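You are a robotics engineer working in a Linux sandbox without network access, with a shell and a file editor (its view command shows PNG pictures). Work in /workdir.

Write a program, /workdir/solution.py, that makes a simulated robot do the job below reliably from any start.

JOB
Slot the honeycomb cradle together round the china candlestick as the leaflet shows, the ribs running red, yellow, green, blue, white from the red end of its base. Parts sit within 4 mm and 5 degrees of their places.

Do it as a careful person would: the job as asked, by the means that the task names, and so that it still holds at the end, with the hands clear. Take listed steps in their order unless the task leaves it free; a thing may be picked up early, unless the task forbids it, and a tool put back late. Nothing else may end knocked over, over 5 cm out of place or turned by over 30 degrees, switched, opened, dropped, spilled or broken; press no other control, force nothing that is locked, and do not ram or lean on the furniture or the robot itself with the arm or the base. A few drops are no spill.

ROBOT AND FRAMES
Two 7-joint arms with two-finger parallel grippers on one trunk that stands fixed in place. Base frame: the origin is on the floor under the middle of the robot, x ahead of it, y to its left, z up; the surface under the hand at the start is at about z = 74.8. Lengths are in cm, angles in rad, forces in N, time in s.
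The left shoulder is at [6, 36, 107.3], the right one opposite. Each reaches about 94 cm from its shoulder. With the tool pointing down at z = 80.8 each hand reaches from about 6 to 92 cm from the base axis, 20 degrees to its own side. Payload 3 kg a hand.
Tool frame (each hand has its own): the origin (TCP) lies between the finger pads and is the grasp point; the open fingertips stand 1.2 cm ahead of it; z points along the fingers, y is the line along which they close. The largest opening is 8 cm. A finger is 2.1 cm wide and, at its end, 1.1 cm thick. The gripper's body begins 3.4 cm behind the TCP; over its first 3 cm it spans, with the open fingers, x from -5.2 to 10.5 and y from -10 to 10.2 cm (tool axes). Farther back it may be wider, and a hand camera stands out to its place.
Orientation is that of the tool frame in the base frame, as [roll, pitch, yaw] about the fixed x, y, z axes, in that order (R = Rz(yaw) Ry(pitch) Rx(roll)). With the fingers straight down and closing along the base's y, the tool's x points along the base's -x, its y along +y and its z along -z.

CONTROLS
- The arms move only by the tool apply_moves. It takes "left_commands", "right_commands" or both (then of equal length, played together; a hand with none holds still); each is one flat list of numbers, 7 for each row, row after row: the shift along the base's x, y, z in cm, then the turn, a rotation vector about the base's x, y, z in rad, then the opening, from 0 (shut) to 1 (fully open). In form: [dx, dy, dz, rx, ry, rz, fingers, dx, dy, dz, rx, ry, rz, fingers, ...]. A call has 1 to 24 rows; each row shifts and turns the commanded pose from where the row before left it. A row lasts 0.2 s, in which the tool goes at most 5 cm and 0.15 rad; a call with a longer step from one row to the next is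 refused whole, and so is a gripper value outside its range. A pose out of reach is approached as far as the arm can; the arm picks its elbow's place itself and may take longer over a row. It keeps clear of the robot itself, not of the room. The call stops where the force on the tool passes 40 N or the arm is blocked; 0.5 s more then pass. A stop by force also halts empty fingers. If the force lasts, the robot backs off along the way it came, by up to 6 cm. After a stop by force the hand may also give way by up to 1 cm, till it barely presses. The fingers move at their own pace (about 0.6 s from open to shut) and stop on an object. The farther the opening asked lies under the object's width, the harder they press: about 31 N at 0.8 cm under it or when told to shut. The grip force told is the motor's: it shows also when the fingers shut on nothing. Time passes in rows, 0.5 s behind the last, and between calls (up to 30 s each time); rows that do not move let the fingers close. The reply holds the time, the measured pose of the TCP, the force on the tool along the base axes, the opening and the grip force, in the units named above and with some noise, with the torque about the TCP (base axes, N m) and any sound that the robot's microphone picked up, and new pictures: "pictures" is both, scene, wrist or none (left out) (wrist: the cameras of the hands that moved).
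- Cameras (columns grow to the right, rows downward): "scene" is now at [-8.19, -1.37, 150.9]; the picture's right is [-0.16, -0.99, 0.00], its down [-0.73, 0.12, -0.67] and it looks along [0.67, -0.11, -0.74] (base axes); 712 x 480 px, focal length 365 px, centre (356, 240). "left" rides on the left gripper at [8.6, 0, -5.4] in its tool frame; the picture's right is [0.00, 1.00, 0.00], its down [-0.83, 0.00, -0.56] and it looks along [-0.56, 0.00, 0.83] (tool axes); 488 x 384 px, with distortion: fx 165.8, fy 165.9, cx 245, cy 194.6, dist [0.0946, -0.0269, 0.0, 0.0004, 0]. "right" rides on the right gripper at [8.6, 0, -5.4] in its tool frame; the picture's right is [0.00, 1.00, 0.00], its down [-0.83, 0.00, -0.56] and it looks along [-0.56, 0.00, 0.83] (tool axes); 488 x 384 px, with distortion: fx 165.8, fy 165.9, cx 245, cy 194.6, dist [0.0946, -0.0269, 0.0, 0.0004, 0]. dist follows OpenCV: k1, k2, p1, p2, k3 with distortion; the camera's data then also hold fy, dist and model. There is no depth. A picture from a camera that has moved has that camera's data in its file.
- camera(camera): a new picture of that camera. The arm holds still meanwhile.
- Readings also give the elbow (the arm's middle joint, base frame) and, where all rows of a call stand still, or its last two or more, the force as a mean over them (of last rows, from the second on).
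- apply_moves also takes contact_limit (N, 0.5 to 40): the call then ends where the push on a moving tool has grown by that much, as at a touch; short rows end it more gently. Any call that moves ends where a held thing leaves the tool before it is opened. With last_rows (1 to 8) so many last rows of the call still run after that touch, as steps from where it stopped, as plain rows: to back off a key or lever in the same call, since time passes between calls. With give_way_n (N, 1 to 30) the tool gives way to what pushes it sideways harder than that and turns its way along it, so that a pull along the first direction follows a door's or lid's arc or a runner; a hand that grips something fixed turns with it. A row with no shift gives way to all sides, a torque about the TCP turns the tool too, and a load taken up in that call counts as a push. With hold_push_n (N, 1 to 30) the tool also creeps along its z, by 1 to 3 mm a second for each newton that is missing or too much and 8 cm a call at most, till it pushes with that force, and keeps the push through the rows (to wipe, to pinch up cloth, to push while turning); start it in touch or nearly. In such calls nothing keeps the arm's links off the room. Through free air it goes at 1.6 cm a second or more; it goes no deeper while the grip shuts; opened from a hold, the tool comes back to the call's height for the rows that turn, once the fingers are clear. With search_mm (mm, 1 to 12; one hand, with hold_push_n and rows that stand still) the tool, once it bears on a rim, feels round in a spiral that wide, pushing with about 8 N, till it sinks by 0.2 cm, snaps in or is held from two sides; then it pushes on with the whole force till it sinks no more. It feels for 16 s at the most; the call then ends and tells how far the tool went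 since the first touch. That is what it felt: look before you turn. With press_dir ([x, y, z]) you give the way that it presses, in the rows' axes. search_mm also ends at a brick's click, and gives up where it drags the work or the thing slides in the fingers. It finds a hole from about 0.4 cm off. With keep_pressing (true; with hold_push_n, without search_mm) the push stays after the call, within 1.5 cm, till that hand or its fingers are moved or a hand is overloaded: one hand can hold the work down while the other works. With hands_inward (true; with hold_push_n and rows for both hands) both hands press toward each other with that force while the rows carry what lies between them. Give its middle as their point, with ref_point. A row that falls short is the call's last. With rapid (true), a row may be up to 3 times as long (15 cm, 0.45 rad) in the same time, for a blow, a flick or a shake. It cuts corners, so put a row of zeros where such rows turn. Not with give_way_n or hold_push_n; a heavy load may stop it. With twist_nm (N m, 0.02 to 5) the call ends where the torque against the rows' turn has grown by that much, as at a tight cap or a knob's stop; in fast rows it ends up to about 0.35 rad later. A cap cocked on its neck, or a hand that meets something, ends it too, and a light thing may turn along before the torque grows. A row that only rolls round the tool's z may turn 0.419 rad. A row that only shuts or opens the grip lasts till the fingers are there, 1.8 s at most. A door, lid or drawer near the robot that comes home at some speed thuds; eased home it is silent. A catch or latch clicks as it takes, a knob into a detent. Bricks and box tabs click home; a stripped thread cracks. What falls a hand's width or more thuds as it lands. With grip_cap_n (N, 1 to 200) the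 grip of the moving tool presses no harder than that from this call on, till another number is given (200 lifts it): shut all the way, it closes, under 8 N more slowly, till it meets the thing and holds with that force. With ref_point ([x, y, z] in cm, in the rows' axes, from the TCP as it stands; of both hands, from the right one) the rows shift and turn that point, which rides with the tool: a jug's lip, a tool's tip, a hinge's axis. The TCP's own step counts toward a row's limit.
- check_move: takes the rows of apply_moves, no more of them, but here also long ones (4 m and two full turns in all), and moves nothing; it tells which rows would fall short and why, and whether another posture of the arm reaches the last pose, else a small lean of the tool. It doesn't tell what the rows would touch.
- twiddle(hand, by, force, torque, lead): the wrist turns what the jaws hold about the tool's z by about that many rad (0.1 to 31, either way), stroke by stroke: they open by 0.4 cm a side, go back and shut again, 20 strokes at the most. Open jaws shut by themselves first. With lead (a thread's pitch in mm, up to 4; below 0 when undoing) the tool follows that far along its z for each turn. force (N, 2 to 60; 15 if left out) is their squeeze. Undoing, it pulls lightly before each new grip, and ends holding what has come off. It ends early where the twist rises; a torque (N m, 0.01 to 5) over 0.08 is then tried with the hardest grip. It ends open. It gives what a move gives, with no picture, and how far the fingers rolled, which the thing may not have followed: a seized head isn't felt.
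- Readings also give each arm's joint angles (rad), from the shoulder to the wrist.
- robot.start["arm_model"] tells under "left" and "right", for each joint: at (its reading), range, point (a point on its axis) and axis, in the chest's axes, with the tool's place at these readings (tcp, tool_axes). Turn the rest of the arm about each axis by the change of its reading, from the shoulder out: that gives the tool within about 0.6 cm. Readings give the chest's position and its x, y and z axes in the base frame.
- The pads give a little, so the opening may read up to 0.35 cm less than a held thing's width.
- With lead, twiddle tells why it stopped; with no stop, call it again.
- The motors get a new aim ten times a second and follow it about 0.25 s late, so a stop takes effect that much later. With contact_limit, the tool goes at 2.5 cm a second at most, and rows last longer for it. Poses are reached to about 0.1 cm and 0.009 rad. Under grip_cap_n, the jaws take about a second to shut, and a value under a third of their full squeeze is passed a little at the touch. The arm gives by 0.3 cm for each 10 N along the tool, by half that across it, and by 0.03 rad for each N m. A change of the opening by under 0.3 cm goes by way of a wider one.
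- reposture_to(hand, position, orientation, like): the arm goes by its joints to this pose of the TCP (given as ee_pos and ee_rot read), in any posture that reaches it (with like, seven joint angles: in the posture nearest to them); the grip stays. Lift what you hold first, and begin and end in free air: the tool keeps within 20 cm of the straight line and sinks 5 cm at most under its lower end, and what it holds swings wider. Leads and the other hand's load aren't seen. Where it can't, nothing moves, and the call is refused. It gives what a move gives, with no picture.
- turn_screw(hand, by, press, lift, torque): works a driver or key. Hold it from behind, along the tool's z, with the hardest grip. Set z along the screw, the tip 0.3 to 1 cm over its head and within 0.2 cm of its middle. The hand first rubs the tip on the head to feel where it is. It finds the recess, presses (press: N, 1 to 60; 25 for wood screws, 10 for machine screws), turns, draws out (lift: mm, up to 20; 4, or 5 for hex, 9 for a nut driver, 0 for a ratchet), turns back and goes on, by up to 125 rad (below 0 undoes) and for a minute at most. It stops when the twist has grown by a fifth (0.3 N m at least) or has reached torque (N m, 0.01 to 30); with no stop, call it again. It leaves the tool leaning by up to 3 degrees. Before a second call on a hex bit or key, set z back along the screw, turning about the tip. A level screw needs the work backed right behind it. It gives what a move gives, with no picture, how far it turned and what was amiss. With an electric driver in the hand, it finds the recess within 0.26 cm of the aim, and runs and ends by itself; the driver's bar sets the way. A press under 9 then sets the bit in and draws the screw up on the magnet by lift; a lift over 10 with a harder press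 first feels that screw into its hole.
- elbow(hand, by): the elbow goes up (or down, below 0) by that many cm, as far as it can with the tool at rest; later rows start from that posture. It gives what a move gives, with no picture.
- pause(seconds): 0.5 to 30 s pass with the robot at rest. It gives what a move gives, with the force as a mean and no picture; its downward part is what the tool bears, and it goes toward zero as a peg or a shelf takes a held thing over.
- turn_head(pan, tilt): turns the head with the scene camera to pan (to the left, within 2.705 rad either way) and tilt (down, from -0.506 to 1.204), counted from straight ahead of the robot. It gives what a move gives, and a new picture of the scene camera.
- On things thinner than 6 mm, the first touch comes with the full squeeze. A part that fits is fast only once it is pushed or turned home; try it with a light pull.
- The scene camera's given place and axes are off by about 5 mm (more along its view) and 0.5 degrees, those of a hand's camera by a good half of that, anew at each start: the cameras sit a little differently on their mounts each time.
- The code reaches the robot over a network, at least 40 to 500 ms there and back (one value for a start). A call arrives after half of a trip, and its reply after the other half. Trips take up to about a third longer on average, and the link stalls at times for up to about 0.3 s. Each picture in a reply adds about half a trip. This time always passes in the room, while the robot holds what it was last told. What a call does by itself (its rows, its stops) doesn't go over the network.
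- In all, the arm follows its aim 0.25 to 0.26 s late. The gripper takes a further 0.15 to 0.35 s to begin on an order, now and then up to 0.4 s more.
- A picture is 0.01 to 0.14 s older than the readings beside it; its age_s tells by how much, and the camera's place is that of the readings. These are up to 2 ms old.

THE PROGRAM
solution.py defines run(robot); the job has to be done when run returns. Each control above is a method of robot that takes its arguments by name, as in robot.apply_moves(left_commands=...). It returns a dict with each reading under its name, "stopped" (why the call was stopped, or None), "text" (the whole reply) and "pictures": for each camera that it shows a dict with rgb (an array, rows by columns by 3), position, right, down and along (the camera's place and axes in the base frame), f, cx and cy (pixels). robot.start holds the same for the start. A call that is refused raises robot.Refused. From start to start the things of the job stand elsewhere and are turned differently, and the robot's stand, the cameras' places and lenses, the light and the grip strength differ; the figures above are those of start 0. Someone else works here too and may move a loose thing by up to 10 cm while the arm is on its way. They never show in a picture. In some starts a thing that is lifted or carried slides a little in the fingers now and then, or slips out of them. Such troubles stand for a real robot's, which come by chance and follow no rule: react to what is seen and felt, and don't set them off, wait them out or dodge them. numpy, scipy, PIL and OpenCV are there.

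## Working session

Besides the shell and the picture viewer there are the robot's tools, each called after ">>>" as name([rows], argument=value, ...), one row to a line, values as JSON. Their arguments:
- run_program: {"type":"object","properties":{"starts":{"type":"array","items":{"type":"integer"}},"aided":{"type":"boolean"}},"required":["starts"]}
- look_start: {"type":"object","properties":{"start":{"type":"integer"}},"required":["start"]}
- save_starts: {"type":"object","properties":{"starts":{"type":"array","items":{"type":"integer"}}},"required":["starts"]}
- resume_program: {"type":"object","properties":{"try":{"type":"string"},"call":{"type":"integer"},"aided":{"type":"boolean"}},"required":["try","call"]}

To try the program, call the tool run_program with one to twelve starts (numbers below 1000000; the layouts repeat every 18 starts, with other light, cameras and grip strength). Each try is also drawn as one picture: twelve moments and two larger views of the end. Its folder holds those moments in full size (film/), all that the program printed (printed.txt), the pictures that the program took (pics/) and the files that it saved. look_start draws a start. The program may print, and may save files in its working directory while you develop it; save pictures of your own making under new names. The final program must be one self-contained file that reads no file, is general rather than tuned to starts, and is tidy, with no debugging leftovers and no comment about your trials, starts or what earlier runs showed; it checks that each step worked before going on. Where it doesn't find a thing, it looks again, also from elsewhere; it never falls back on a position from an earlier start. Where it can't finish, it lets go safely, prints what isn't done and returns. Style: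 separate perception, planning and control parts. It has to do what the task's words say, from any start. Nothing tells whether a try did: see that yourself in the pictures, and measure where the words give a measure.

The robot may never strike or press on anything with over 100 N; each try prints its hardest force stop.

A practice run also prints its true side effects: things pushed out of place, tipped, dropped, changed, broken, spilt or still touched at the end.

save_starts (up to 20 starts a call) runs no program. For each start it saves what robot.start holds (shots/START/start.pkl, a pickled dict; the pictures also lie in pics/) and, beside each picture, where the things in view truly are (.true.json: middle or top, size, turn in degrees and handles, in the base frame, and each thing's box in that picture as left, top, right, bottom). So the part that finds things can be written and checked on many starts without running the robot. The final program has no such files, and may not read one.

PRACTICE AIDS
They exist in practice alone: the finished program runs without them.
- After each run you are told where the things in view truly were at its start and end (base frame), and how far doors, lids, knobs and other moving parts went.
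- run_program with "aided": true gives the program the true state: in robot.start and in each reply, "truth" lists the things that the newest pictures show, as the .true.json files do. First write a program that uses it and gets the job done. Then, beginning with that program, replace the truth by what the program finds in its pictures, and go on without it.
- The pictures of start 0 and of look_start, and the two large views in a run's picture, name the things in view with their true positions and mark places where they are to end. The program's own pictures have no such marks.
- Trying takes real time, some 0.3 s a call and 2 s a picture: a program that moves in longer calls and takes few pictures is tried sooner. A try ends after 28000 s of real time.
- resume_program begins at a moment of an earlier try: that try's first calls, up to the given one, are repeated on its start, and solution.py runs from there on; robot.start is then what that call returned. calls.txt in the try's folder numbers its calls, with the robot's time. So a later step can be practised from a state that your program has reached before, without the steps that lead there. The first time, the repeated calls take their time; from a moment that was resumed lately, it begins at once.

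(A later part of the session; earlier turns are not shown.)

```bash
cd /workdir; cat src/a_head.py src/b_kit.py
```

```text
"""Slot the honeycomb cradle together round the china candlestick.

Lengths are in cm and angles in degrees unless a name says otherwise.  A pose is a 4 x 4 matrix in the
robot's base frame.  The file has five sections: geometry, the kit, perception, planning and control,
followed by the job that ties them together.
"""
import itertools
from dataclasses import dataclass, field, replace
from functools import cache

import cv2
import numpy as np
from scipy import ndimage
from scipy.interpolate import PchipInterpolator
from scipy.optimize import least_squares
from scipy.spatial.transform import Rotation

HANDS = ("left", "right")
SIDE = {"left": 1, "right": -1}
OTHER = {"left": "right", "right": "left"}


class GiveUp(Exception):
    """The job cannot be carried on."""


# ======================================================================================================
# Geometry
# ======================================================================================================

def shift(x=0.0, y=0.0, z=0.0):
    pose = np.eye(4)
    pose[:3, 3] = x, y, z
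    return pose


def turn(axis, degrees):
    pose = np.eye(4)
    pose[:3, :3] = Rotation.from_euler(axis, degrees, degrees=True).as_matrix()
    return pose


def make_pose(position, rotation):
    pose = shift(*position)
    pose[:3, :3] = rotation
    return pose


def inverse(pose):
    return make_pose(-pose[:3, :3].T @ pose[:3, 3], pose[:3, :3].T)


def apply(pose, points):
    return np.asarray(points, float) @ pose[:3, :3].T + pose[:3, 3]


def raised(pose, height):
    return shift(z=height) @ pose


def rotvec(rotation):
    return Rotation.from_matrix(rotation).as_rotvec()


def matrix(vector):
    return Rotation.from_rotvec(vector).as_matrix()


def unit(vectors):
    return vectors / np.maximum(np.linalg.norm(vectors, axis=-1, keepdims=True), 1e-9)


def heading(vector):
    return np.degrees(np.arctan2(vector[1], vector[0]))


def levelled(pose):
    return shift(*pose[:3, 3]) @ turn("z", heading(pose[:3, 0]))


def lean_of(pose):
    """How far a pose is tipped about its own x."""
    return np.degrees(np.arctan2(pose[2, 1], pose[2, 2]))


DOWN = turn("y", 180)  # fingers straight down, closing along y, the camera on the robot's side


def boxes(pose, spans):
    """Boxes given as (x0, x1, y0, y1, z0, z1) in a frame, as rows of centre, half sizes and axes."""
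    spans = np.reshape(np.asarray(spans, float), (-1, 3, 2))
    axes = np.tile(pose[:3, :3].T.ravel(), (len(spans), 1))
    return np.hstack([apply(pose, spans.mean(2)), np.diff(spans)[..., 0] / 2, axes])


def gap(first, second, far=3.0):
    """The least clearance between two sets of boxes, below zero where they overlap, at most far."""
    if not len(first) or not len(second):
        return far
    bounds = [np.einsum("ni,nij->nj", b[:, 3:6], np.abs(b[:, 6:]).reshape(-1, 3, 3)) for b in (first, second)]
    apart = np.abs(first[:, None, :3] - second[:, :3]) - bounds[0][:, None] - bounds[1]
    i, j = np.nonzero(apart.max(2) < far)
    if not len(i):
        return far
    a, b = first[i], second[j]
    axes_a, axes_b = a[:, 6:].reshape(-1, 3, 3), b[:, 6:].reshape(-1, 3, 3)
    crossed = unit(np.cross(axes_a[:, :, None], axes_b[:, None]).reshape(-1, 9, 3))
    normals = np.concatenate([axes_a, axes_b, crossed], 1)
    clear = np.abs(normals @ (a[:, :3] - b[:, :3])[..., None])
    for box, axes in ((a, axes_a), (b, axes_b)):
        clear -= np.abs(normals @ axes.transpose(0, 2, 1)) @ box[:, 3:6, None]
    clear[np.linalg.norm(normals, axis=2) < 0.5] = -np.inf
    return min(far, clear.max(1).min())


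# ======================================================================================================
# The kit: shapes of the parts and their places in the cradle
# ======================================================================================================
# The cradle's frame lies in the middle of the base's top, x from the red end to the white end, z up.
# A board's frame lies in the middle of its lower edge, x along it, y across it, z up.
# The candlestick's frame lies in the middle of its axis, x from the foot to the socket.

COLOURS = ("red", "yellow", "green", "blue", "white")
STATIONS = (-9.0, -4.5, 0.0, 4.5, 9.0)
BOARD = {"wall": (13.3, 9.2), "lower": (7.5, 5.0), "upper": (7.5, 5.2), "rail": (11.2, 3.6)}  # half length, height
WORK_AREA = 25, 95, -50, 50  # from and to along x and along y
BASE_LEVEL = 76.3  # about how high the base's top lies
BENCH_LEVEL, RACK_LEVEL, REST_LEVEL = -2.3, -1.5, 2.0  # from there: the bench, the racks' floors, the candlestick's axis
RACK_LEAN = 11.0  # how far a board can tip in its rack
LEAFLET = 42.0, 27.0  # the board's width and height
STICK_PROFILE = np.array([
    (-11.5, 2.0), (-11.2, 2.08), (-10.3, 1.65), (-9.0, 1.9), (-7.0, 2.5), (-4.8, 2.9), (-2.0, 2.5), (0.0, 2.05),
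    (2.0, 1.5), (4.0, 1.13), (6.0, 0.92), (8.3, 0.8), (9.5, 0.9), (10.5, 1.45), (11.5, 1.55)])
BOWS = dict(zip(COLOURS, (2.0, 2.95, 2.3, 1.35, 0.9)))  # radii of the ribs' cut-outs
TAPE = 5.85, 2.4  # where a rib's tapes begin, counted from its middle, and how far down they reach


def outline(kind, colour):
    """The corners of a board's face."""
    half, height = BOARD[kind]

    def notches(places, depth):
        return [(place + x, z) for place in places for x, z in
                ((-0.85, 0), (-0.55, 0.3), (-0.55, depth), (0.55, depth), (0.55, 0.3), (0.85, 0))]

    bow = [(-BOWS.get(colour, 0) * np.cos(a), BOWS.get(colour, 0) * np.sin(a)) for a in np.linspace(0, np.pi, 9)]
    bottom, top = {"wall": ([], notches(STATIONS, 7.2)), "lower": (notches((-5, 5), 2.0), bow),
                   "upper": (bow, notches((-2.8, 2.8), 0.9)), "rail": (notches(STATIONS, 1.3), [])}[kind]
    return np.array([(-half, 0), *bottom, (half, 0), (half, height), *[(-x, height - z) for x, z in top],
                     (-half, height)])


class Shape:
    """The edges of a thing, as points with directions, and the room that it fills."""

    def __init__(self, lines, bounds):
        self.bounds, points, directions = np.array(bounds, float), [], []
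        for a, b in ((np.array(a, float), np.array(b, float)) for line in lines for a, b in zip(line, line[1:])):
            count = int(np.linalg.norm(b - a) / 0.3)
            points += [a + (k + 0.5) / count * (b - a) for k in range(count)]
            directions += [unit(b - a)] * count
        self.points, self.directions = np.array(points), np.array(directions)

    def edges(self, eye):
        """Points on the edges, each with the way across the edge as seen from the eye."""
        across = np.cross(self.directions, unit(self.points - eye))
        plain = np.linalg.norm(across, axis=1) > 0.25
        return self.points[plain], unit(across[plain])

    def contains(self, points):
        return np.ones(points.shape[:-1], bool)

    def hides(self, points, eye):
        """Which of the points lie behind the thing."""
        ways = np.where(np.abs(eye - points) < 1e-6, 1e-6, eye - points)
        cuts = (self.bounds[:, None] + [[[0.02]], [[-0.02]]] - points) / ways
        enter, leave = np.maximum(cuts.min(0).max(1), 0), np.minimum(cuts.max(0).min(1), 1)
        hidden = leave > enter
        if hidden.any():
            steps = enter[hidden, None] + (leave - enter)[hidden, None] * np.arange(14) / 13
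            hidden[hidden] = self.contains(points[hidden, None] + steps[..., None] * ways[hidden, None]).any(1)
        return hidden


class BoardShape(Shape):
    def __init__(self, kind, colour):
        half, height = BOARD[kind]
        corners = outline(kind, colour)
        lines = [[(x, y, z) for x, z in (*corners, corners[0])] for y in (-0.5, 0.5)]
        lines += [[(x, -0.5, z), (x, 0.5, z)] for x, z in corners if z in (0, height)]
        for end in (-1, 1) if colour else ():
            inner, low = end * TAPE[0], height - TAPE[1]
            lines.append([(inner, -0.5, height), (inner, -0.5, low), (end * half, -0.5, low), (end * half, 0.5, low),
                          (inner, 0.5, low), (inner, 0.5, height), (inner, -0.5, height)])
        super().__init__(lines, [(-half, -0.5, 0), (half, 0.5, height)])
        above_rack = self.points[:, 2] > 1.2
        self.points, self.directions = self.points[above_rack], self.directions[above_rack]
        face = np.zeros((int(height * 50) + 1, int(half * 100) + 1), np.uint8)
        cv2.fillPoly(face, [np.int32((corners + (half, 0)) * 50)], 1)
        self.face = cv2.erode(face, np.ones((5, 5), np.uint8)) > 0

    def contains(self, points):
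        cells = ((points - self.bounds[0]) * 50).astype(int)
        return self.face[cells[..., 2], cells[..., 0]]


class StickShape(Shape):
    def __init__(self):
        self.radius = PchipInterpolator(*STICK_PROFILE.T)
        rings = [[(x, r * np.cos(a), r * np.sin(a)) for a in np.linspace(0, 2 * np.pi, 21)]
                 for x, r in STICK_PROFILE[[0, -1]]]
        super().__init__(rings, [(-11.5, -3, -3), (11.5, 3, 3)])

    def edges(self, eye):
        x = np.tile(np.arange(-11.3, 11.4, 0.2), 2)
        radius, slope = self.radius(x), self.radius(x, 1)
        cosine = (radius + slope * (eye[0] - x)) / np.hypot(*eye[1:])
        angle = np.arctan2(eye[2], eye[1]) + np.repeat((1, -1), len(x) // 2) * np.arccos(np.clip(cosine, -1, 1))
        points = np.column_stack([x, radius * np.cos(angle), radius * np.sin(angle)])[np.abs(cosine) < 1]
        across = unit(np.column_stack([-slope, np.cos(angle), np.sin(angle)]))[np.abs(cosine) < 1]
        return (np.vstack(both) for both in zip(super().edges(eye), (points, across)))

    def contains(self, points):
        return np.hypot(points[..., 1], points[..., 2]) < np.interp(points[..., 0], *STICK_PROFILE.T) - 0.12


def base_shape():
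    def rectangle(x0, x1, y0, y1, z):
        return [(x0, y0, z), (x1, y0, z), (x1, y1, z), (x0, y1, z), (x0, y0, z)]

    lines = [rectangle(-14.5, 14.5, -8.5, 8.5, 0), rectangle(-14.25, -11.75, -3.2, 3.2, 0)]
    return Shape(lines, [(-14.5, -8.5, -1.5), (14.5, 8.5, 0)])


@cache
def shape_of(kind, colour):
    return {"base": base_shape, "stick": StickShape}[kind]() if kind not in BOARD else BoardShape(kind, colour)


@dataclass(eq=False)
class Part:
    kind: str
    colour: str = ""
    pose: np.ndarray = None
    seated: bool = False

    @property
    def name(self):
        names = {"wall": "side wall", "lower": "lower rib", "upper": "upper rib", "rail": "top rail",
                 "stick": "candlestick", "base": "base"}
        return f"{self.colour} {names[self.kind]}".strip()

    @property
    def shape(self):
        return shape_of(self.kind, self.colour)

    @property
    def top(self):
        return apply(self.pose, (0, 0, self.shape.bounds[1, 2]))

    @property
    def width(self):
        """How far apart the fingers stand when they hold it."""
        return 4.05 if self.kind == "stick" else 1.0

    @property
    def sag(self):
        """How far it may swing down between the finger pads."""
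        return 25.0 if self.kind == "stick" else 6.0

    def solid(self, pose=None):
        """Boxes that enclose the part."""
        pose = self.pose if pose is None else pose
        if self.kind == "stick":
            return boxes(pose, [(a, b, -r, r, -r, r) for a, b, r in
                                ((-11.5, -8.5, 2.1), (-8.5, -1.0, 2.9), (-1.0, 3.0, 2.3), (3.0, 11.5, 1.55))])
        if self.kind == "base":
            return boxes(pose, [(-16.5, 16.5, -10.5, 10.5, BENCH_LEVEL, 0), (10.8, 13.8, -6, 6, 0, 1.5),
                                (-13.8, -10.8, -6, 6, 0, 1.5)])
        return boxes(pose, self.shape.bounds.T)


def seats(kind, colour=""):
    """The places of this kind of part in the cradle's frame."""
    if kind == "wall":
        return [shift(y=5.0), shift(y=-5.0)]
    if kind == "rail":
        return [shift(y=2.8, z=8.0), shift(y=-2.8, z=8.0)]
    if kind == "stick":
        return [shift(z=5.0)]
    return [shift(STATIONS[COLOURS.index(colour)], 0, 5.0 if kind == "upper" else 0.0) @ turn("z", 90)]


def displacements(part, error):
    """How far the middle and the two ends of a part are off when it has this pose in its seat's frame."""
    points = part.shape.bounds.mean(0) + np.outer((0, -1, 1), (part.shape.bounds[1, 0], 0, 0))
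    return apply(error, points) - points


def sits_well(part, error, leeway):
    """Whether a part that is seen at this pose in its seat's frame can be left as it is."""
    moves = displacements(part, error)
    tolerances = (0.28, 0.5, 0.75) if part.kind == "stick" else (0.4, 0.4, 0.2)
    return (np.array([*np.abs(moves[0, :2]), moves[:, 2].max()]) < np.add(tolerances, leeway)).all()


class Bench:
    """What is known of the work place."""

    def __init__(self, base):
        self.base, self.fixtures, self.vacated = base, [], []
        self.parts = [Part("wall"), Part("wall"), *(Part("lower", colour) for colour in COLOURS), Part("stick"),
                      *(Part("upper", colour) for colour in COLOURS), Part("rail"), Part("rail")]

    @property
    def cradle(self):
        return self.base.pose

    @property
    def level(self):
        return self.cradle[2, 3]

    @property
    def area(self):
        """The bench's top, from and to along x and along y."""
        return (*self.cradle[0, 3] + (-17, 44), *self.cradle[1, 3] + (-46, 46))

    def with_parts(self, parts):
        """The bench as it would be with these parts on it."""
        other = Bench(self.base)
        other.fixtures, other.parts = self.fixtures, parts
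        return other

    def spot(self, ahead, left, up):
        """A point counted from the base's middle, along the robot's axes."""
        return self.cradle[:3, 3] + (ahead, left, up)

    def placed(self, without=None):
        """The things whose places are known."""
        return [part for part in (self.base, *self.parts) if part is not without and part.pose is not None]

    def blanket(self, height):
        """A box over the whole bench, for what may stand there unknown."""
        return boxes(shift(z=self.level), (*self.area, BENCH_LEVEL, height))

    def obstacles(self, without=None):
        """Boxes of all that stands on the bench.  The space beside the bench's rear part counts as taken."""
        room = boxes(shift(*self.cradle[:3, 3]), [
            (-16, 60, -43, 43, -8, BENCH_LEVEL), (2, 60, 44, 90, -8, 70), (2, 60, -90, -50, -8, 70)])
        return np.vstack([room, *self.fixtures, *(part.solid() for part in self.placed(without))])
```

```bash
cd /workdir; sed -n 1,420p src/c_perception.py
```

```text
# ======================================================================================================
# Perception
# ======================================================================================================

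HUES = {"card": (16, 37, 0.38), "red": (-14, 12, 0.4), "yellow": (40, 65, 0.42), "green": (100, 168, 0.24),
        "china": (174, 206, 0.16), "blue": (208, 245, 0.34)}  # from, to, least saturation
STANDING_PLAY = (0.4, 0.4, 0.08, 0.01, 0.003, 0.03)  # cm along and rad about the axes of a part that stands free
SURE = 0.08  # the support from which a part counts as seen
DEBUG = None


class View:
    """A picture, and the place that it was taken from."""

    def __init__(self, picture, tool=None, opening=8.0, mount=None):
        self.lens = np.array([[picture["f"], 0, picture["cx"]], [0, picture.get("fy", picture["f"]), picture["cy"]],
                              [0, 0, 1]])
        self.distortion = np.asarray(picture.get("dist", np.zeros(5)), float)
        axes = np.transpose([picture["right"], picture["down"], picture["along"]])
        self.camera = make_pose(picture["position"], Rotation.from_matrix(axes).as_matrix())
        self.tool = tool
        rgb = np.asarray(picture["rgb"], np.float32) + 1
        self.free = np.ones(rgb.shape[:2], np.uint8)
        if tool is not None:
            self._mask_gripper(opening)
        if mount is not None:
            self.camera = tool @ mount
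        plain = rgb[(rgb.min(2) > 0.7 * rgb.max(2)) & (rgb.max(2) > 60) & (rgb.max(2) < 245)]
        cast = np.median(plain / plain.mean(1, keepdims=True), axis=0) if len(plain) > 100 else np.ones(3)
        self.image = (rgb / cast).astype(np.float32)
        self.tones = np.log(cv2.GaussianBlur(self.image, (0, 0), 0.6) + 25)

    def _mask_gripper(self, opening):
        for box in finger_boxes(self.tool, opening):
            corners = box[:3] + (np.array(list(itertools.product((-1, 1), repeat=3))) * box[3:6]) @ box[6:].reshape(3, 3)
            cv2.fillConvexPoly(self.free, cv2.convexHull(self.pixels(corners)[0].astype(np.int32)), 0)
        self.free[int(self.lens[1, 2] + 0.72 * self.lens[1, 1]):] = 0
        self.free = cv2.erode(self.free, np.ones((11, 11), np.uint8), borderValue=0)

    @property
    def eye(self):
        return self.camera[:3, 3]

    def pixels(self, points):
        """Where points appear, and whether the picture shows that place."""
        local = (points - self.eye) @ self.camera[:3, :3]
        x, y = (local[..., i] / np.maximum(local[..., 2], 1e-3) for i in (0, 1))
        k1, k2, p1, p2, k3 = self.distortion
        r2 = np.minimum(x * x + y * y, 3.3)
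        radial = 1 + r2 * (k1 + r2 * (k2 + r2 * k3))
        u = (x * radial + 2 * p1 * x * y + p2 * (r2 + 2 * x * x)) * self.lens[0, 0] + self.lens[0, 2]
        v = (y * radial + 2 * p2 * x * y + p1 * (r2 + 2 * y * y)) * self.lens[1, 1] + self.lens[1, 2]
        rows, columns = self.free.shape
        row, column = np.clip(v, 0, rows - 1).astype(int), np.clip(u, 0, columns - 1).astype(int)
        shown = (r2 < 3.3) & (local[..., 2] > 1) & (u > 0) & (v > 0) & (u < columns - 1) & (v < rows - 1)
        return np.stack([u, v], -1), shown & (self.free[row, column] > 0)

    def tint(self, colour):
        """How far each pixel has this colour, from 0 to 1."""
        hue, saturation, value = cv2.split(cv2.cvtColor(self.image, cv2.COLOR_RGB2HSV))
        if colour == "white":
            return (saturation < 0.2) * np.clip(2 * value / np.median(value) - 2.4, 0, 1)
        low, high, least = HUES[colour]
        return (((hue - low) % 360 < high - low) & (saturation > least)).astype(np.float32)

    def rays(self, pixels):
        """Directions of pixels in the camera's frame."""
        flat = cv2.undistortPointsIter(np.reshape(pixels, (-1, 1, 2)).astype(float), self.lens, self.distortion,
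                                       None, None, (3, 30, 1e-9))[:, 0]
        return unit(np.column_stack([flat, np.ones(len(flat))]))


def sample(image, pixels):
    return cv2.remap(image, pixels.astype(np.float32), None, cv2.INTER_LINEAR, borderMode=cv2.BORDER_REPLICATE)


def matched_rays(views):
    """Features seen in two views each, as the views' numbers and the rays in their cameras' frames."""
    sift, matcher, features = cv2.SIFT_create(contrastThreshold=0.012), cv2.BFMatcher(), []
    for view in views:
        grey = np.clip(view.image.mean(2) * 130 / np.mean(view.image), 0, 255).astype(np.uint8)
        grey, free = (cv2.resize(image, None, fx=2, fy=2, interpolation=way)
                      for image, way in ((grey, cv2.INTER_CUBIC), (view.free, cv2.INTER_NEAREST)))
        points, codes = sift.detectAndCompute(grey, free)
        features.append((view.rays((np.array([p.pt for p in points]) + 0.25) / 2 - 0.5), codes))
    pairs = [(i, j, *features[i][0][best.queryIdx], *features[j][0][best.trainIdx])
             for i, j in itertools.combinations(range(len(views)), 2)
             if np.linalg.norm(views[i].eye - views[j].eye) > 2
             for best, second in matcher.knnMatch(features[i][1], features[j][1], k=2)
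             if best.distance < 0.75 * second.distance]
    pairs = np.reshape(pairs, (-1, 8))
    return pairs[:, 0].astype(int), pairs[:, 1].astype(int), pairs[:, 2:5], pairs[:, 5:]


def calibrate(views):
    """The camera's pose on the tool, from the need that rays to the same feature meet.

    Returns it with the features' places."""
    first, second, rays_a, rays_b = matched_rays(views)
    tools = np.array([view.tool for view in views])
    nominal = inverse(views[0].tool) @ views[0].camera

    def mount(change):
        return nominal @ make_pose(change[:3], matrix(change[3:]))

    def lines(change):
        cameras = tools @ mount(change)
        return [(cameras[i, :3, 3], np.einsum("nij,nj->ni", cameras[i, :3, :3], rays))
                for i, rays in ((first, rays_a), (second, rays_b))]

    def misses(change):
        (eye_a, a), (eye_b, b) = lines(change)
        plane_a, plane_b = np.cross(eye_b - eye_a, a), np.cross(eye_b - eye_a, b)
        return views[0].lens[0, 0] * (plane_a * b).sum(1) / np.sqrt((plane_a ** 2 + plane_b ** 2).sum(1))

    change = np.zeros(6)
    for tolerance in (10, 4, 2, 1.2):
        good = np.abs(misses(change)) < tolerance
        change = least_squares(lambda x: np.append(misses(x)[good], x * np.repeat((0.3, 15), 3)), change,
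                               loss="cauchy", f_scale=tolerance / 4).x
    (eye_a, a), (eye_b, b) = lines(change)
    normal = np.cross(a, b)
    depth = (np.cross(eye_b - eye_a, b) * normal).sum(1) / np.maximum((normal ** 2).sum(1), 1e-9)
    good &= (np.linalg.norm(normal, axis=1) > 0.12) & (depth > 5)
    return mount(change), (eye_a + depth[:, None] * a)[good]


class EdgeScan:
    """How strongly the views show edges beside the visible edges of some parts, across each of them."""

    def __init__(self, parts, views, others, reach):
        self.offsets = np.arange(-reach, reach + 0.1, 0.5)  # in pixels
        rows = [self._scan(part, view, [*parts, *others]) + (k, n)
                for k, part in enumerate(parts) for n, view in enumerate(views)]
        self.points, self.across, self.strength = (np.concatenate([row[i] for row in rows]) for i in range(3))
        self.part, self.view = (np.concatenate([np.full(len(row[0]), row[i]) for row in rows]) for i in (3, 4))

    def _scan(self, part, view, things):
        points, across = part.shape.edges(apply(inverse(part.pose), view.eye))
        points, across = apply(part.pose, points), across @ part.pose[:3, :3].T
        shown = view.pixels(points)[1]
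        for thing in things:
            if not shown.any():
                break
            local = inverse(thing.pose)
            shown[shown] = ~thing.shape.hides(apply(local, points[shown]), apply(local, view.eye))
        points, across = points[shown], across[shown]
        if not len(points):
            return points, across, np.zeros((0, len(self.offsets)))
        at = view.pixels(points)[0]
        along = unit(view.pixels(points + 0.01 * np.cross(across, unit(points - view.eye)))[0] - at)
        normal = along[:, ::-1] * (1, -1)
        pixels_per_cm = ((view.pixels(points + 0.01 * across)[0] - at) * normal).sum(1) * 100
        steps = np.arange(self.offsets[0] - 0.5, self.offsets[-1] + 0.6, 0.5)
        line = at[:, None] + steps[:, None] * normal[:, None]
        tones = np.mean([sample(view.tones, line + aside * along[:, None]) for aside in (-1.2, 0, 1.2)], axis=0)
        change = tones[:, 2:] - tones[:, :-2]
        change = np.linalg.norm(2 * change - change.mean(2, keepdims=True), axis=2)
        return points, across * pixels_per_cm[:, None], change / (change + 0.12)

    def levers(self, frame, rows=slice(None)):
        """Pixels that each point moves across its edge for a shift (cm) and a turn (rad) in a frame's axes."""
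        across = self.across[rows] @ frame[:3, :3]
        return np.hstack([across, np.cross(apply(inverse(frame), self.points[rows]), across)])

    def score(self, moves):
        """The mean strength under the points when they are moved by so many pixels, for each column of moves."""
        cells = np.clip(np.rint((moves - self.offsets[0]) * 2), 0, len(self.offsets) - 1).astype(int)
        return np.take_along_axis(self.strength, cells, 1).mean(0)

    def nearest(self, within):
        """For each point, the offset of the best edge near it and how much to trust that."""
        left, middle, right = self.strength[:, :-2], self.strength[:, 1:-1], self.strength[:, 2:]
        worth = middle * (middle > left) * (middle >= right) * np.exp(-0.5 * (self.offsets[1:-1] / within) ** 2)
        best = np.arange(len(worth)), worth.argmax(1)
        bend = np.minimum(left[best] + right[best] - 2 * middle[best], -1e-6)
        return self.offsets[1:-1][best[1]] + np.clip(0.25 * (left[best] - right[best]) / bend, -0.25, 0.25), worth[best]


def moved(pose, change):
    return pose @ make_pose(change[:3], matrix(change[3:]))


def adjust(groups, views, others, play, with_mounts=()):
    """Moves groups of parts, each as one body, till their edges lie on those in the views.

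    play gives how far a group is expected to be off along and about the axes of its first part.  with_mounts
    lists sets of views from one hand, whose camera's pose on the tool is then adjusted too."""
    parts = [part for group in groups for part in group]
    group_of = np.array([k for k, group in enumerate(groups) for _ in group])
    bodies = len(groups) + len(with_mounts)
    stiffness = np.concatenate([1 / np.square(play)] * len(groups) + [np.repeat((4, 1e4), 3)] * len(with_mounts))
    total = np.zeros(6 * bodies)
    for within in (1.5, 1.1, 0.8, 0.6):
        scan = EdgeScan(parts, views, others, 4)
        offsets, trust = scan.nearest(within)
        levers = np.zeros((len(offsets), bodies, 6))
        for k, group in enumerate(groups):
            rows = group_of[scan.part] == k
            levers[rows, k] = scan.levers(group[0].pose, rows)
        for k, shared in enumerate(with_mounts, len(groups)):
            for view in shared:
                rows = scan.view == views.index(view)
                levers[rows, k] = -scan.levers(view.camera, rows)
        levers, change = levers.reshape(len(offsets), 6 * bodies), np.zeros(6 * bodies)
        for _ in range(4):
            weights = 0.5 * trust / (1 + ((offsets - levers @ change) / (0.6 * within)) ** 2)
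            change = np.linalg.solve(levers.T @ (weights[:, None] * levers) + np.diag(stiffness),
                                     levers.T @ (weights * offsets) - stiffness * total)
        total += change
        for group, step in zip(groups, change.reshape(-1, 6)):
            motion = moved(group[0].pose, step) @ inverse(group[0].pose)
            for part in group:
                part.pose = motion @ part.pose
        for shared, step in zip(with_mounts, change.reshape(-1, 6)[len(groups):]):
            for view in shared:
                view.camera = moved(view.camera, step)


def slide_to_fit(parts, views, others, reach):
    """Moves parts as one body to where their edges fit best, within a reach along and about the first one's axes."""
    scan = EdgeScan(parts, views, others, 14)
    if not len(scan.points):
        return
    levers = scan.levers(parts[0].pose)[::1 + len(scan.points) // 1500]
    scan.strength = ndimage.gaussian_filter1d(scan.strength[::1 + len(scan.points) // 1500], 1.2, axis=1)
    counts = np.ceil(np.multiply(reach, np.sqrt(np.mean(levers ** 2, axis=0))) / 0.7).astype(int).clip(0, 8)
    changes = np.array(list(itertools.product(*(np.arange(-n, n + 1) * r / max(n, 1) for n, r in zip(counts, reach)))))
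    scores = np.concatenate([scan.score(levers @ some.T) for some in np.array_split(changes, 1 + len(changes) // 500)])
    motion = moved(parts[0].pose, changes[scores.argmax()]) @ inverse(parts[0].pose)
    for part in parts:
        part.pose = motion @ part.pose


def evidence(part, views, others):
    """How much better the views show edges under the part's own than beside them, summed, and how much they show."""
    scan = EdgeScan([part], views, others, 4)
    on_edge = np.abs(scan.offsets) < 0.6
    gain = scan.strength[:, on_edge].mean(1) - scan.strength[:, ~on_edge].mean(1)
    weights = np.minimum(np.linalg.norm(scan.across, axis=1) / 10, 1) ** 2
    return gain @ weights, weights.sum()


def support(part, views, others):
    """How well the views bear out a part's pose: about 0 where it is not."""
    gain, amount = evidence(part, views, others)
    return gain / (amount + 20)


def best_views(part, views, count=6):
    """The views that show the part largest."""
    points = apply(part.pose, part.shape.points[::7])
    sizes = [view.pixels(points)[1] @ np.linalg.norm(points - view.eye, axis=1) ** -2 for view in views]
    return [views[k] for k in np.argsort(sizes)[::-1][:count]]


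class Chart:
    """A level plane above the bench, on which views are laid out as if seen from above."""
    CELL = 0.2

    def __init__(self, views, area, level):
        x, y = np.meshgrid(np.arange(*area[:2], self.CELL), np.arange(*area[2:], self.CELL))
        self.points, self.sheets = np.dstack([x, y, np.full_like(x, level)]).astype(np.float32), []
        for view in views:
            pixels, shown = view.pixels(self.points)
            distance = np.linalg.norm(view.eye - self.points, axis=2)
            weight = ((view.eye[2] - level) / distance / np.maximum(distance / 22, 1)) ** 2
            weight *= cv2.erode(shown.astype(np.uint8), np.ones((5, 5), np.uint8))
            self.sheets.append((view, pixels.astype(np.float32), weight.astype(np.float32)))

    def share(self, colour):
        """The share of the views in which each place has this colour."""
        return (sum(weight * sample(view.tint(colour), pixels) for view, pixels, weight in self.sheets)
                / (sum(weight for *_, weight in self.sheets) + 1e-3))

    def vacant(self, parts):
        """Where none of the parts stands."""
        vacant = np.ones(self.points.shape[:2], np.float32)
        for part in parts:
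            local, bounds = apply(inverse(part.pose), self.points)[..., :2], part.shape.bounds[:, :2]
            vacant[((local > bounds[0] - 1.2) & (local < bounds[1] + 1.2)).all(2)] = 0
        return vacant

    def grain(self):
        """For a heading, how much the edges in the views run along it (above 0) or across it (below 0)."""
        total = 0
        for view, pixels, weight in self.sheets:
            along_y, along_x = np.gradient(sample(view.tones, pixels), axis=(0, 1))
            slope = along_x + 1j * along_y
            total = total - weight * (slope ** 2).sum(2) / ((np.abs(slope) ** 2).sum(2) + 0.01)
        total /= sum(weight for *_, weight in self.sheets) + 0.2
        return lambda yaw: (total * np.exp(-2j * np.radians(yaw))).real.astype(np.float32)

    def best_fits(self, layer, stencil, count):
        """The poses at which a stencil of weighted rectangles (x0, x1, y0, y1, weight) covers the most of a layer."""
        half = int(np.abs(np.array(stencil)[:, :4]).max() * 1.2 / self.CELL)
        x, y = np.meshgrid(*[np.arange(-half, half + 1) * self.CELL] * 2)
        best, yaws = np.full(self.points.shape[:2], -np.inf), np.zeros(self.points.shape[:2])
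        for yaw in range(0, 180, 3):
            cosine, sine = turn("z", yaw)[:2, 0]
            u, v = cosine * x + sine * y, cosine * y - sine * x
            patches = [((x0 < u) & (u < x1) & (y0 < v) & (v < y1), weight) for x0, x1, y0, y1, weight in stencil]
            kernel = sum(patch * np.float32(weight / patch.sum()) for patch, weight in patches)
            score = cv2.filter2D(layer(yaw), -1, kernel, borderType=cv2.BORDER_CONSTANT)
            yaws[score > best], best = yaw, np.maximum(score, best)
        fits = []
        for _ in range(count):
            cell = np.unravel_index(best.argmax(), best.shape)
            fits.append(shift(*self.points[cell]) @ turn("z", yaws[cell]))
            local = np.abs(apply(inverse(fits[-1]), self.points))
            best[(local[..., 0] < 4) & (local[..., 1] < 1.2)] = -np.inf
        return fits


def rim_stencil(kind):
    """Edges run along the sides of a board's rim, and across it at its ends and in its cells."""
    half, height = BOARD[kind]
    spans = np.sort([x for x, z in outline(kind, "") if z == height]).reshape(-1, 2)
    strips = [(x0, x1, y - wide, y + wide, weight / len(spans)) for x0, x1 in spans for y, wide, weight in
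              ((0.5, 0.15, 1), (-0.5, 0.15, 1), (0, 0.2, -1), (1.15, 0.25, -0.3), (-1.15, 0.25, -0.3))]
    return strips + [(x - 0.2, x + 0.2, -0.5, 0.5, -min(0.2, 1.2 / spans.size)) for x in spans.ravel()]


def find_base(views, area):
    """The base: a large plain sheet of card with a red patch at one end."""
    chart = Chart(views, area, BASE_LEVEL)
    card, red = chart.share("card"), chart.share("red")
    plain = cv2.erode(card, np.ones((3, 3), np.uint8))
    pose = chart.best_fits(lambda yaw: plain, [(-11, 11, -8.5, 8.5, 1), (-14.5, 14.5, 11, 14, -0.2),
                                               (-14.5, 14.5, -14, -11, -0.2), (-14.5, 14.5, -8.5, 8.5, 0.5)], 1)[0]
    local = apply(inverse(pose), chart.points)
    inside = (np.abs(local[..., 0]) < 17) & (np.abs(local[..., 1]) < 4.5)
    patch = inside & (red > 0.5) & (np.abs(local[..., 0]) > 9)
    if card[inside].mean() < 0.6 or patch.sum() * chart.CELL ** 2 < 5:
        return None
    x, y, _ = np.median(local[patch], axis=0)
    return Part("base", pose=pose @ shift(x - 13 * np.sign(x), y) @ turn("z", 180 * (x > 0)), seated=True)


def proposals(part, views, level, area, known):
    """Poses at which the views may show a part like this one, upright on the bench or in a rack."""
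    kind, colour = part.kind, part.colour
    if kind == "stick":
        chart = Chart(views, area, level + REST_LEVEL)
        china = chart.share("china")
        pose = chart.best_fits(lambda yaw: china, [(-11.5, 11.5, -1, 1, 1), (-13, 13, 3, 5, -0.3),
                                                   (-13, 13, -5, -3, -0.3)], 1)[0]
        return [pose, pose @ turn("z", 180)]
    half, height = BOARD[kind]
    poses = []
    for floor in (RACK_LEVEL, BENCH_LEVEL):
        chart = Chart(views, area, level + floor + height)
        vacant = chart.vacant(known)
        if colour:
            tape = np.sqrt(chart.share(colour)) * vacant
            fits = chart.best_fits(lambda yaw: tape, [(TAPE[0], half, -0.5, 0.5, 1), (-half, -TAPE[0], -0.5, 0.5, 1),
                                                      (-5.5, 5.5, -0.5, 0.5, -1), (-8, 8, 1, 2, -2),
                                                      (-8, 8, -2, -1, -2)], 3)
        else:
            grain, card = chart.grain(), cv2.dilate(chart.share("card"), np.ones((7, 7), np.uint8)) ** 2 * vacant
            fits = chart.best_fits(lambda yaw: grain(yaw) * card, rim_stencil(kind), 8)
        poses += [raised(pose, -height) for pose in fits]
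    return poses


def settle(part, views, others, reach=(1.0, 0.4, 0.0, 0.0, 0.0, 0.03)):
    """Fits a standing part to the views, and tells how well they bear it out."""
    views = best_views(part, views)
    slide_to_fit([part], views, others, reach)
    adjust([[part]], views, others, STANDING_PLAY)
    return support(part, views, others)


def remeasure(part, views, others):
    """Fits a part that stands upright or leans in its rack, and tells how well the views bear it out."""
    views, start, height = best_views(part, views), levelled(part.pose), part.shape.bounds[1, 2]
    best = settle(trial := replace(part, pose=start), views, others), levelled(trial.pose)
    for lean, pivot in itertools.product((RACK_LEAN, -RACK_LEAN), (0, height)) if height > 4 else ():
        trial.pose = start @ shift(z=pivot) @ turn("x", lean) @ shift(z=-pivot)
        score = 0.8 * settle(trial, views, others, (1.0, 0.4, 0.0, 0.04, 0.0, 0.03))
        if score > best[0]:
            best = score, levelled(trial.pose) @ turn("x", lean_of(trial.pose))
    if DEBUG: print('   remeasure', round(best[0], 2), round(lean_of(best[1])))
    score, part.pose = best
    return score


def support_near(part, view, others):
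    """How well one view bears out that the part still stands about where it did."""
    trial = replace(part)
    adjust([[trial]], [view], others, STANDING_PLAY)
    if DEBUG: print('   still', round(support(trial, [view], others), 2))
    return support(trial, [view], others)


def seat_error(part, views, others):
    """A part's pose in its seat's frame as the views show it, home or caught on the way there, or None."""
    if not views:
        return None
    slope, fits = np.degrees(1.0 / part.shape.bounds[1, 0]), []
    for height, pitch in ((0.0, 0.0), (1.7, 0.0), (1.0, slope), (1.0, -slope)):
        trial = replace(part, pose=part.pose @ shift(z=height) @ turn("y", pitch))
        slide_to_fit([trial], views, others, (0.8, 0.3, 0.8, 0.0, 0.04, 0.0))
        adjust([[trial]], views, others, (0.4, 0.4, 0.4, 0.01, 0.03, 0.02))
        fits.append((evidence(trial, views, others)[0] * (0.72 if height else 1.0), trial))
    best = max(fits, key=lambda fit: fit[0])[1]
    if DEBUG: print('   seat', part.name, (inverse(part.pose) @ best.pose)[:3, 3], np.degrees(rotvec((inverse(part.pose) @ best.pose)[:3, :3])), round(support(best, views, others), 2))
    return inverse(part.pose) @ best.pose if support(best, views, others) > SURE else None


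def find_parts(bench, views, area, wanted, fit=settle):
    """Gives a pose to each of the wanted parts that the views show, the best fits first."""
    def looks(part):
        return part.colour or part.kind

    for _, alike in itertools.groupby(sorted(wanted, key=looks), looks):
        alike, known = list(alike), bench.placed()
        guesses = [Part(kind, alike[0].colour, pose) for pose in proposals(alike[0], views, bench.level, area, known)
                   for kind in sorted({part.kind for part in alike})]
        scored = sorted(((fit(guess, views, known), guess) for guess in guesses), key=lambda pair: -pair[0])
```

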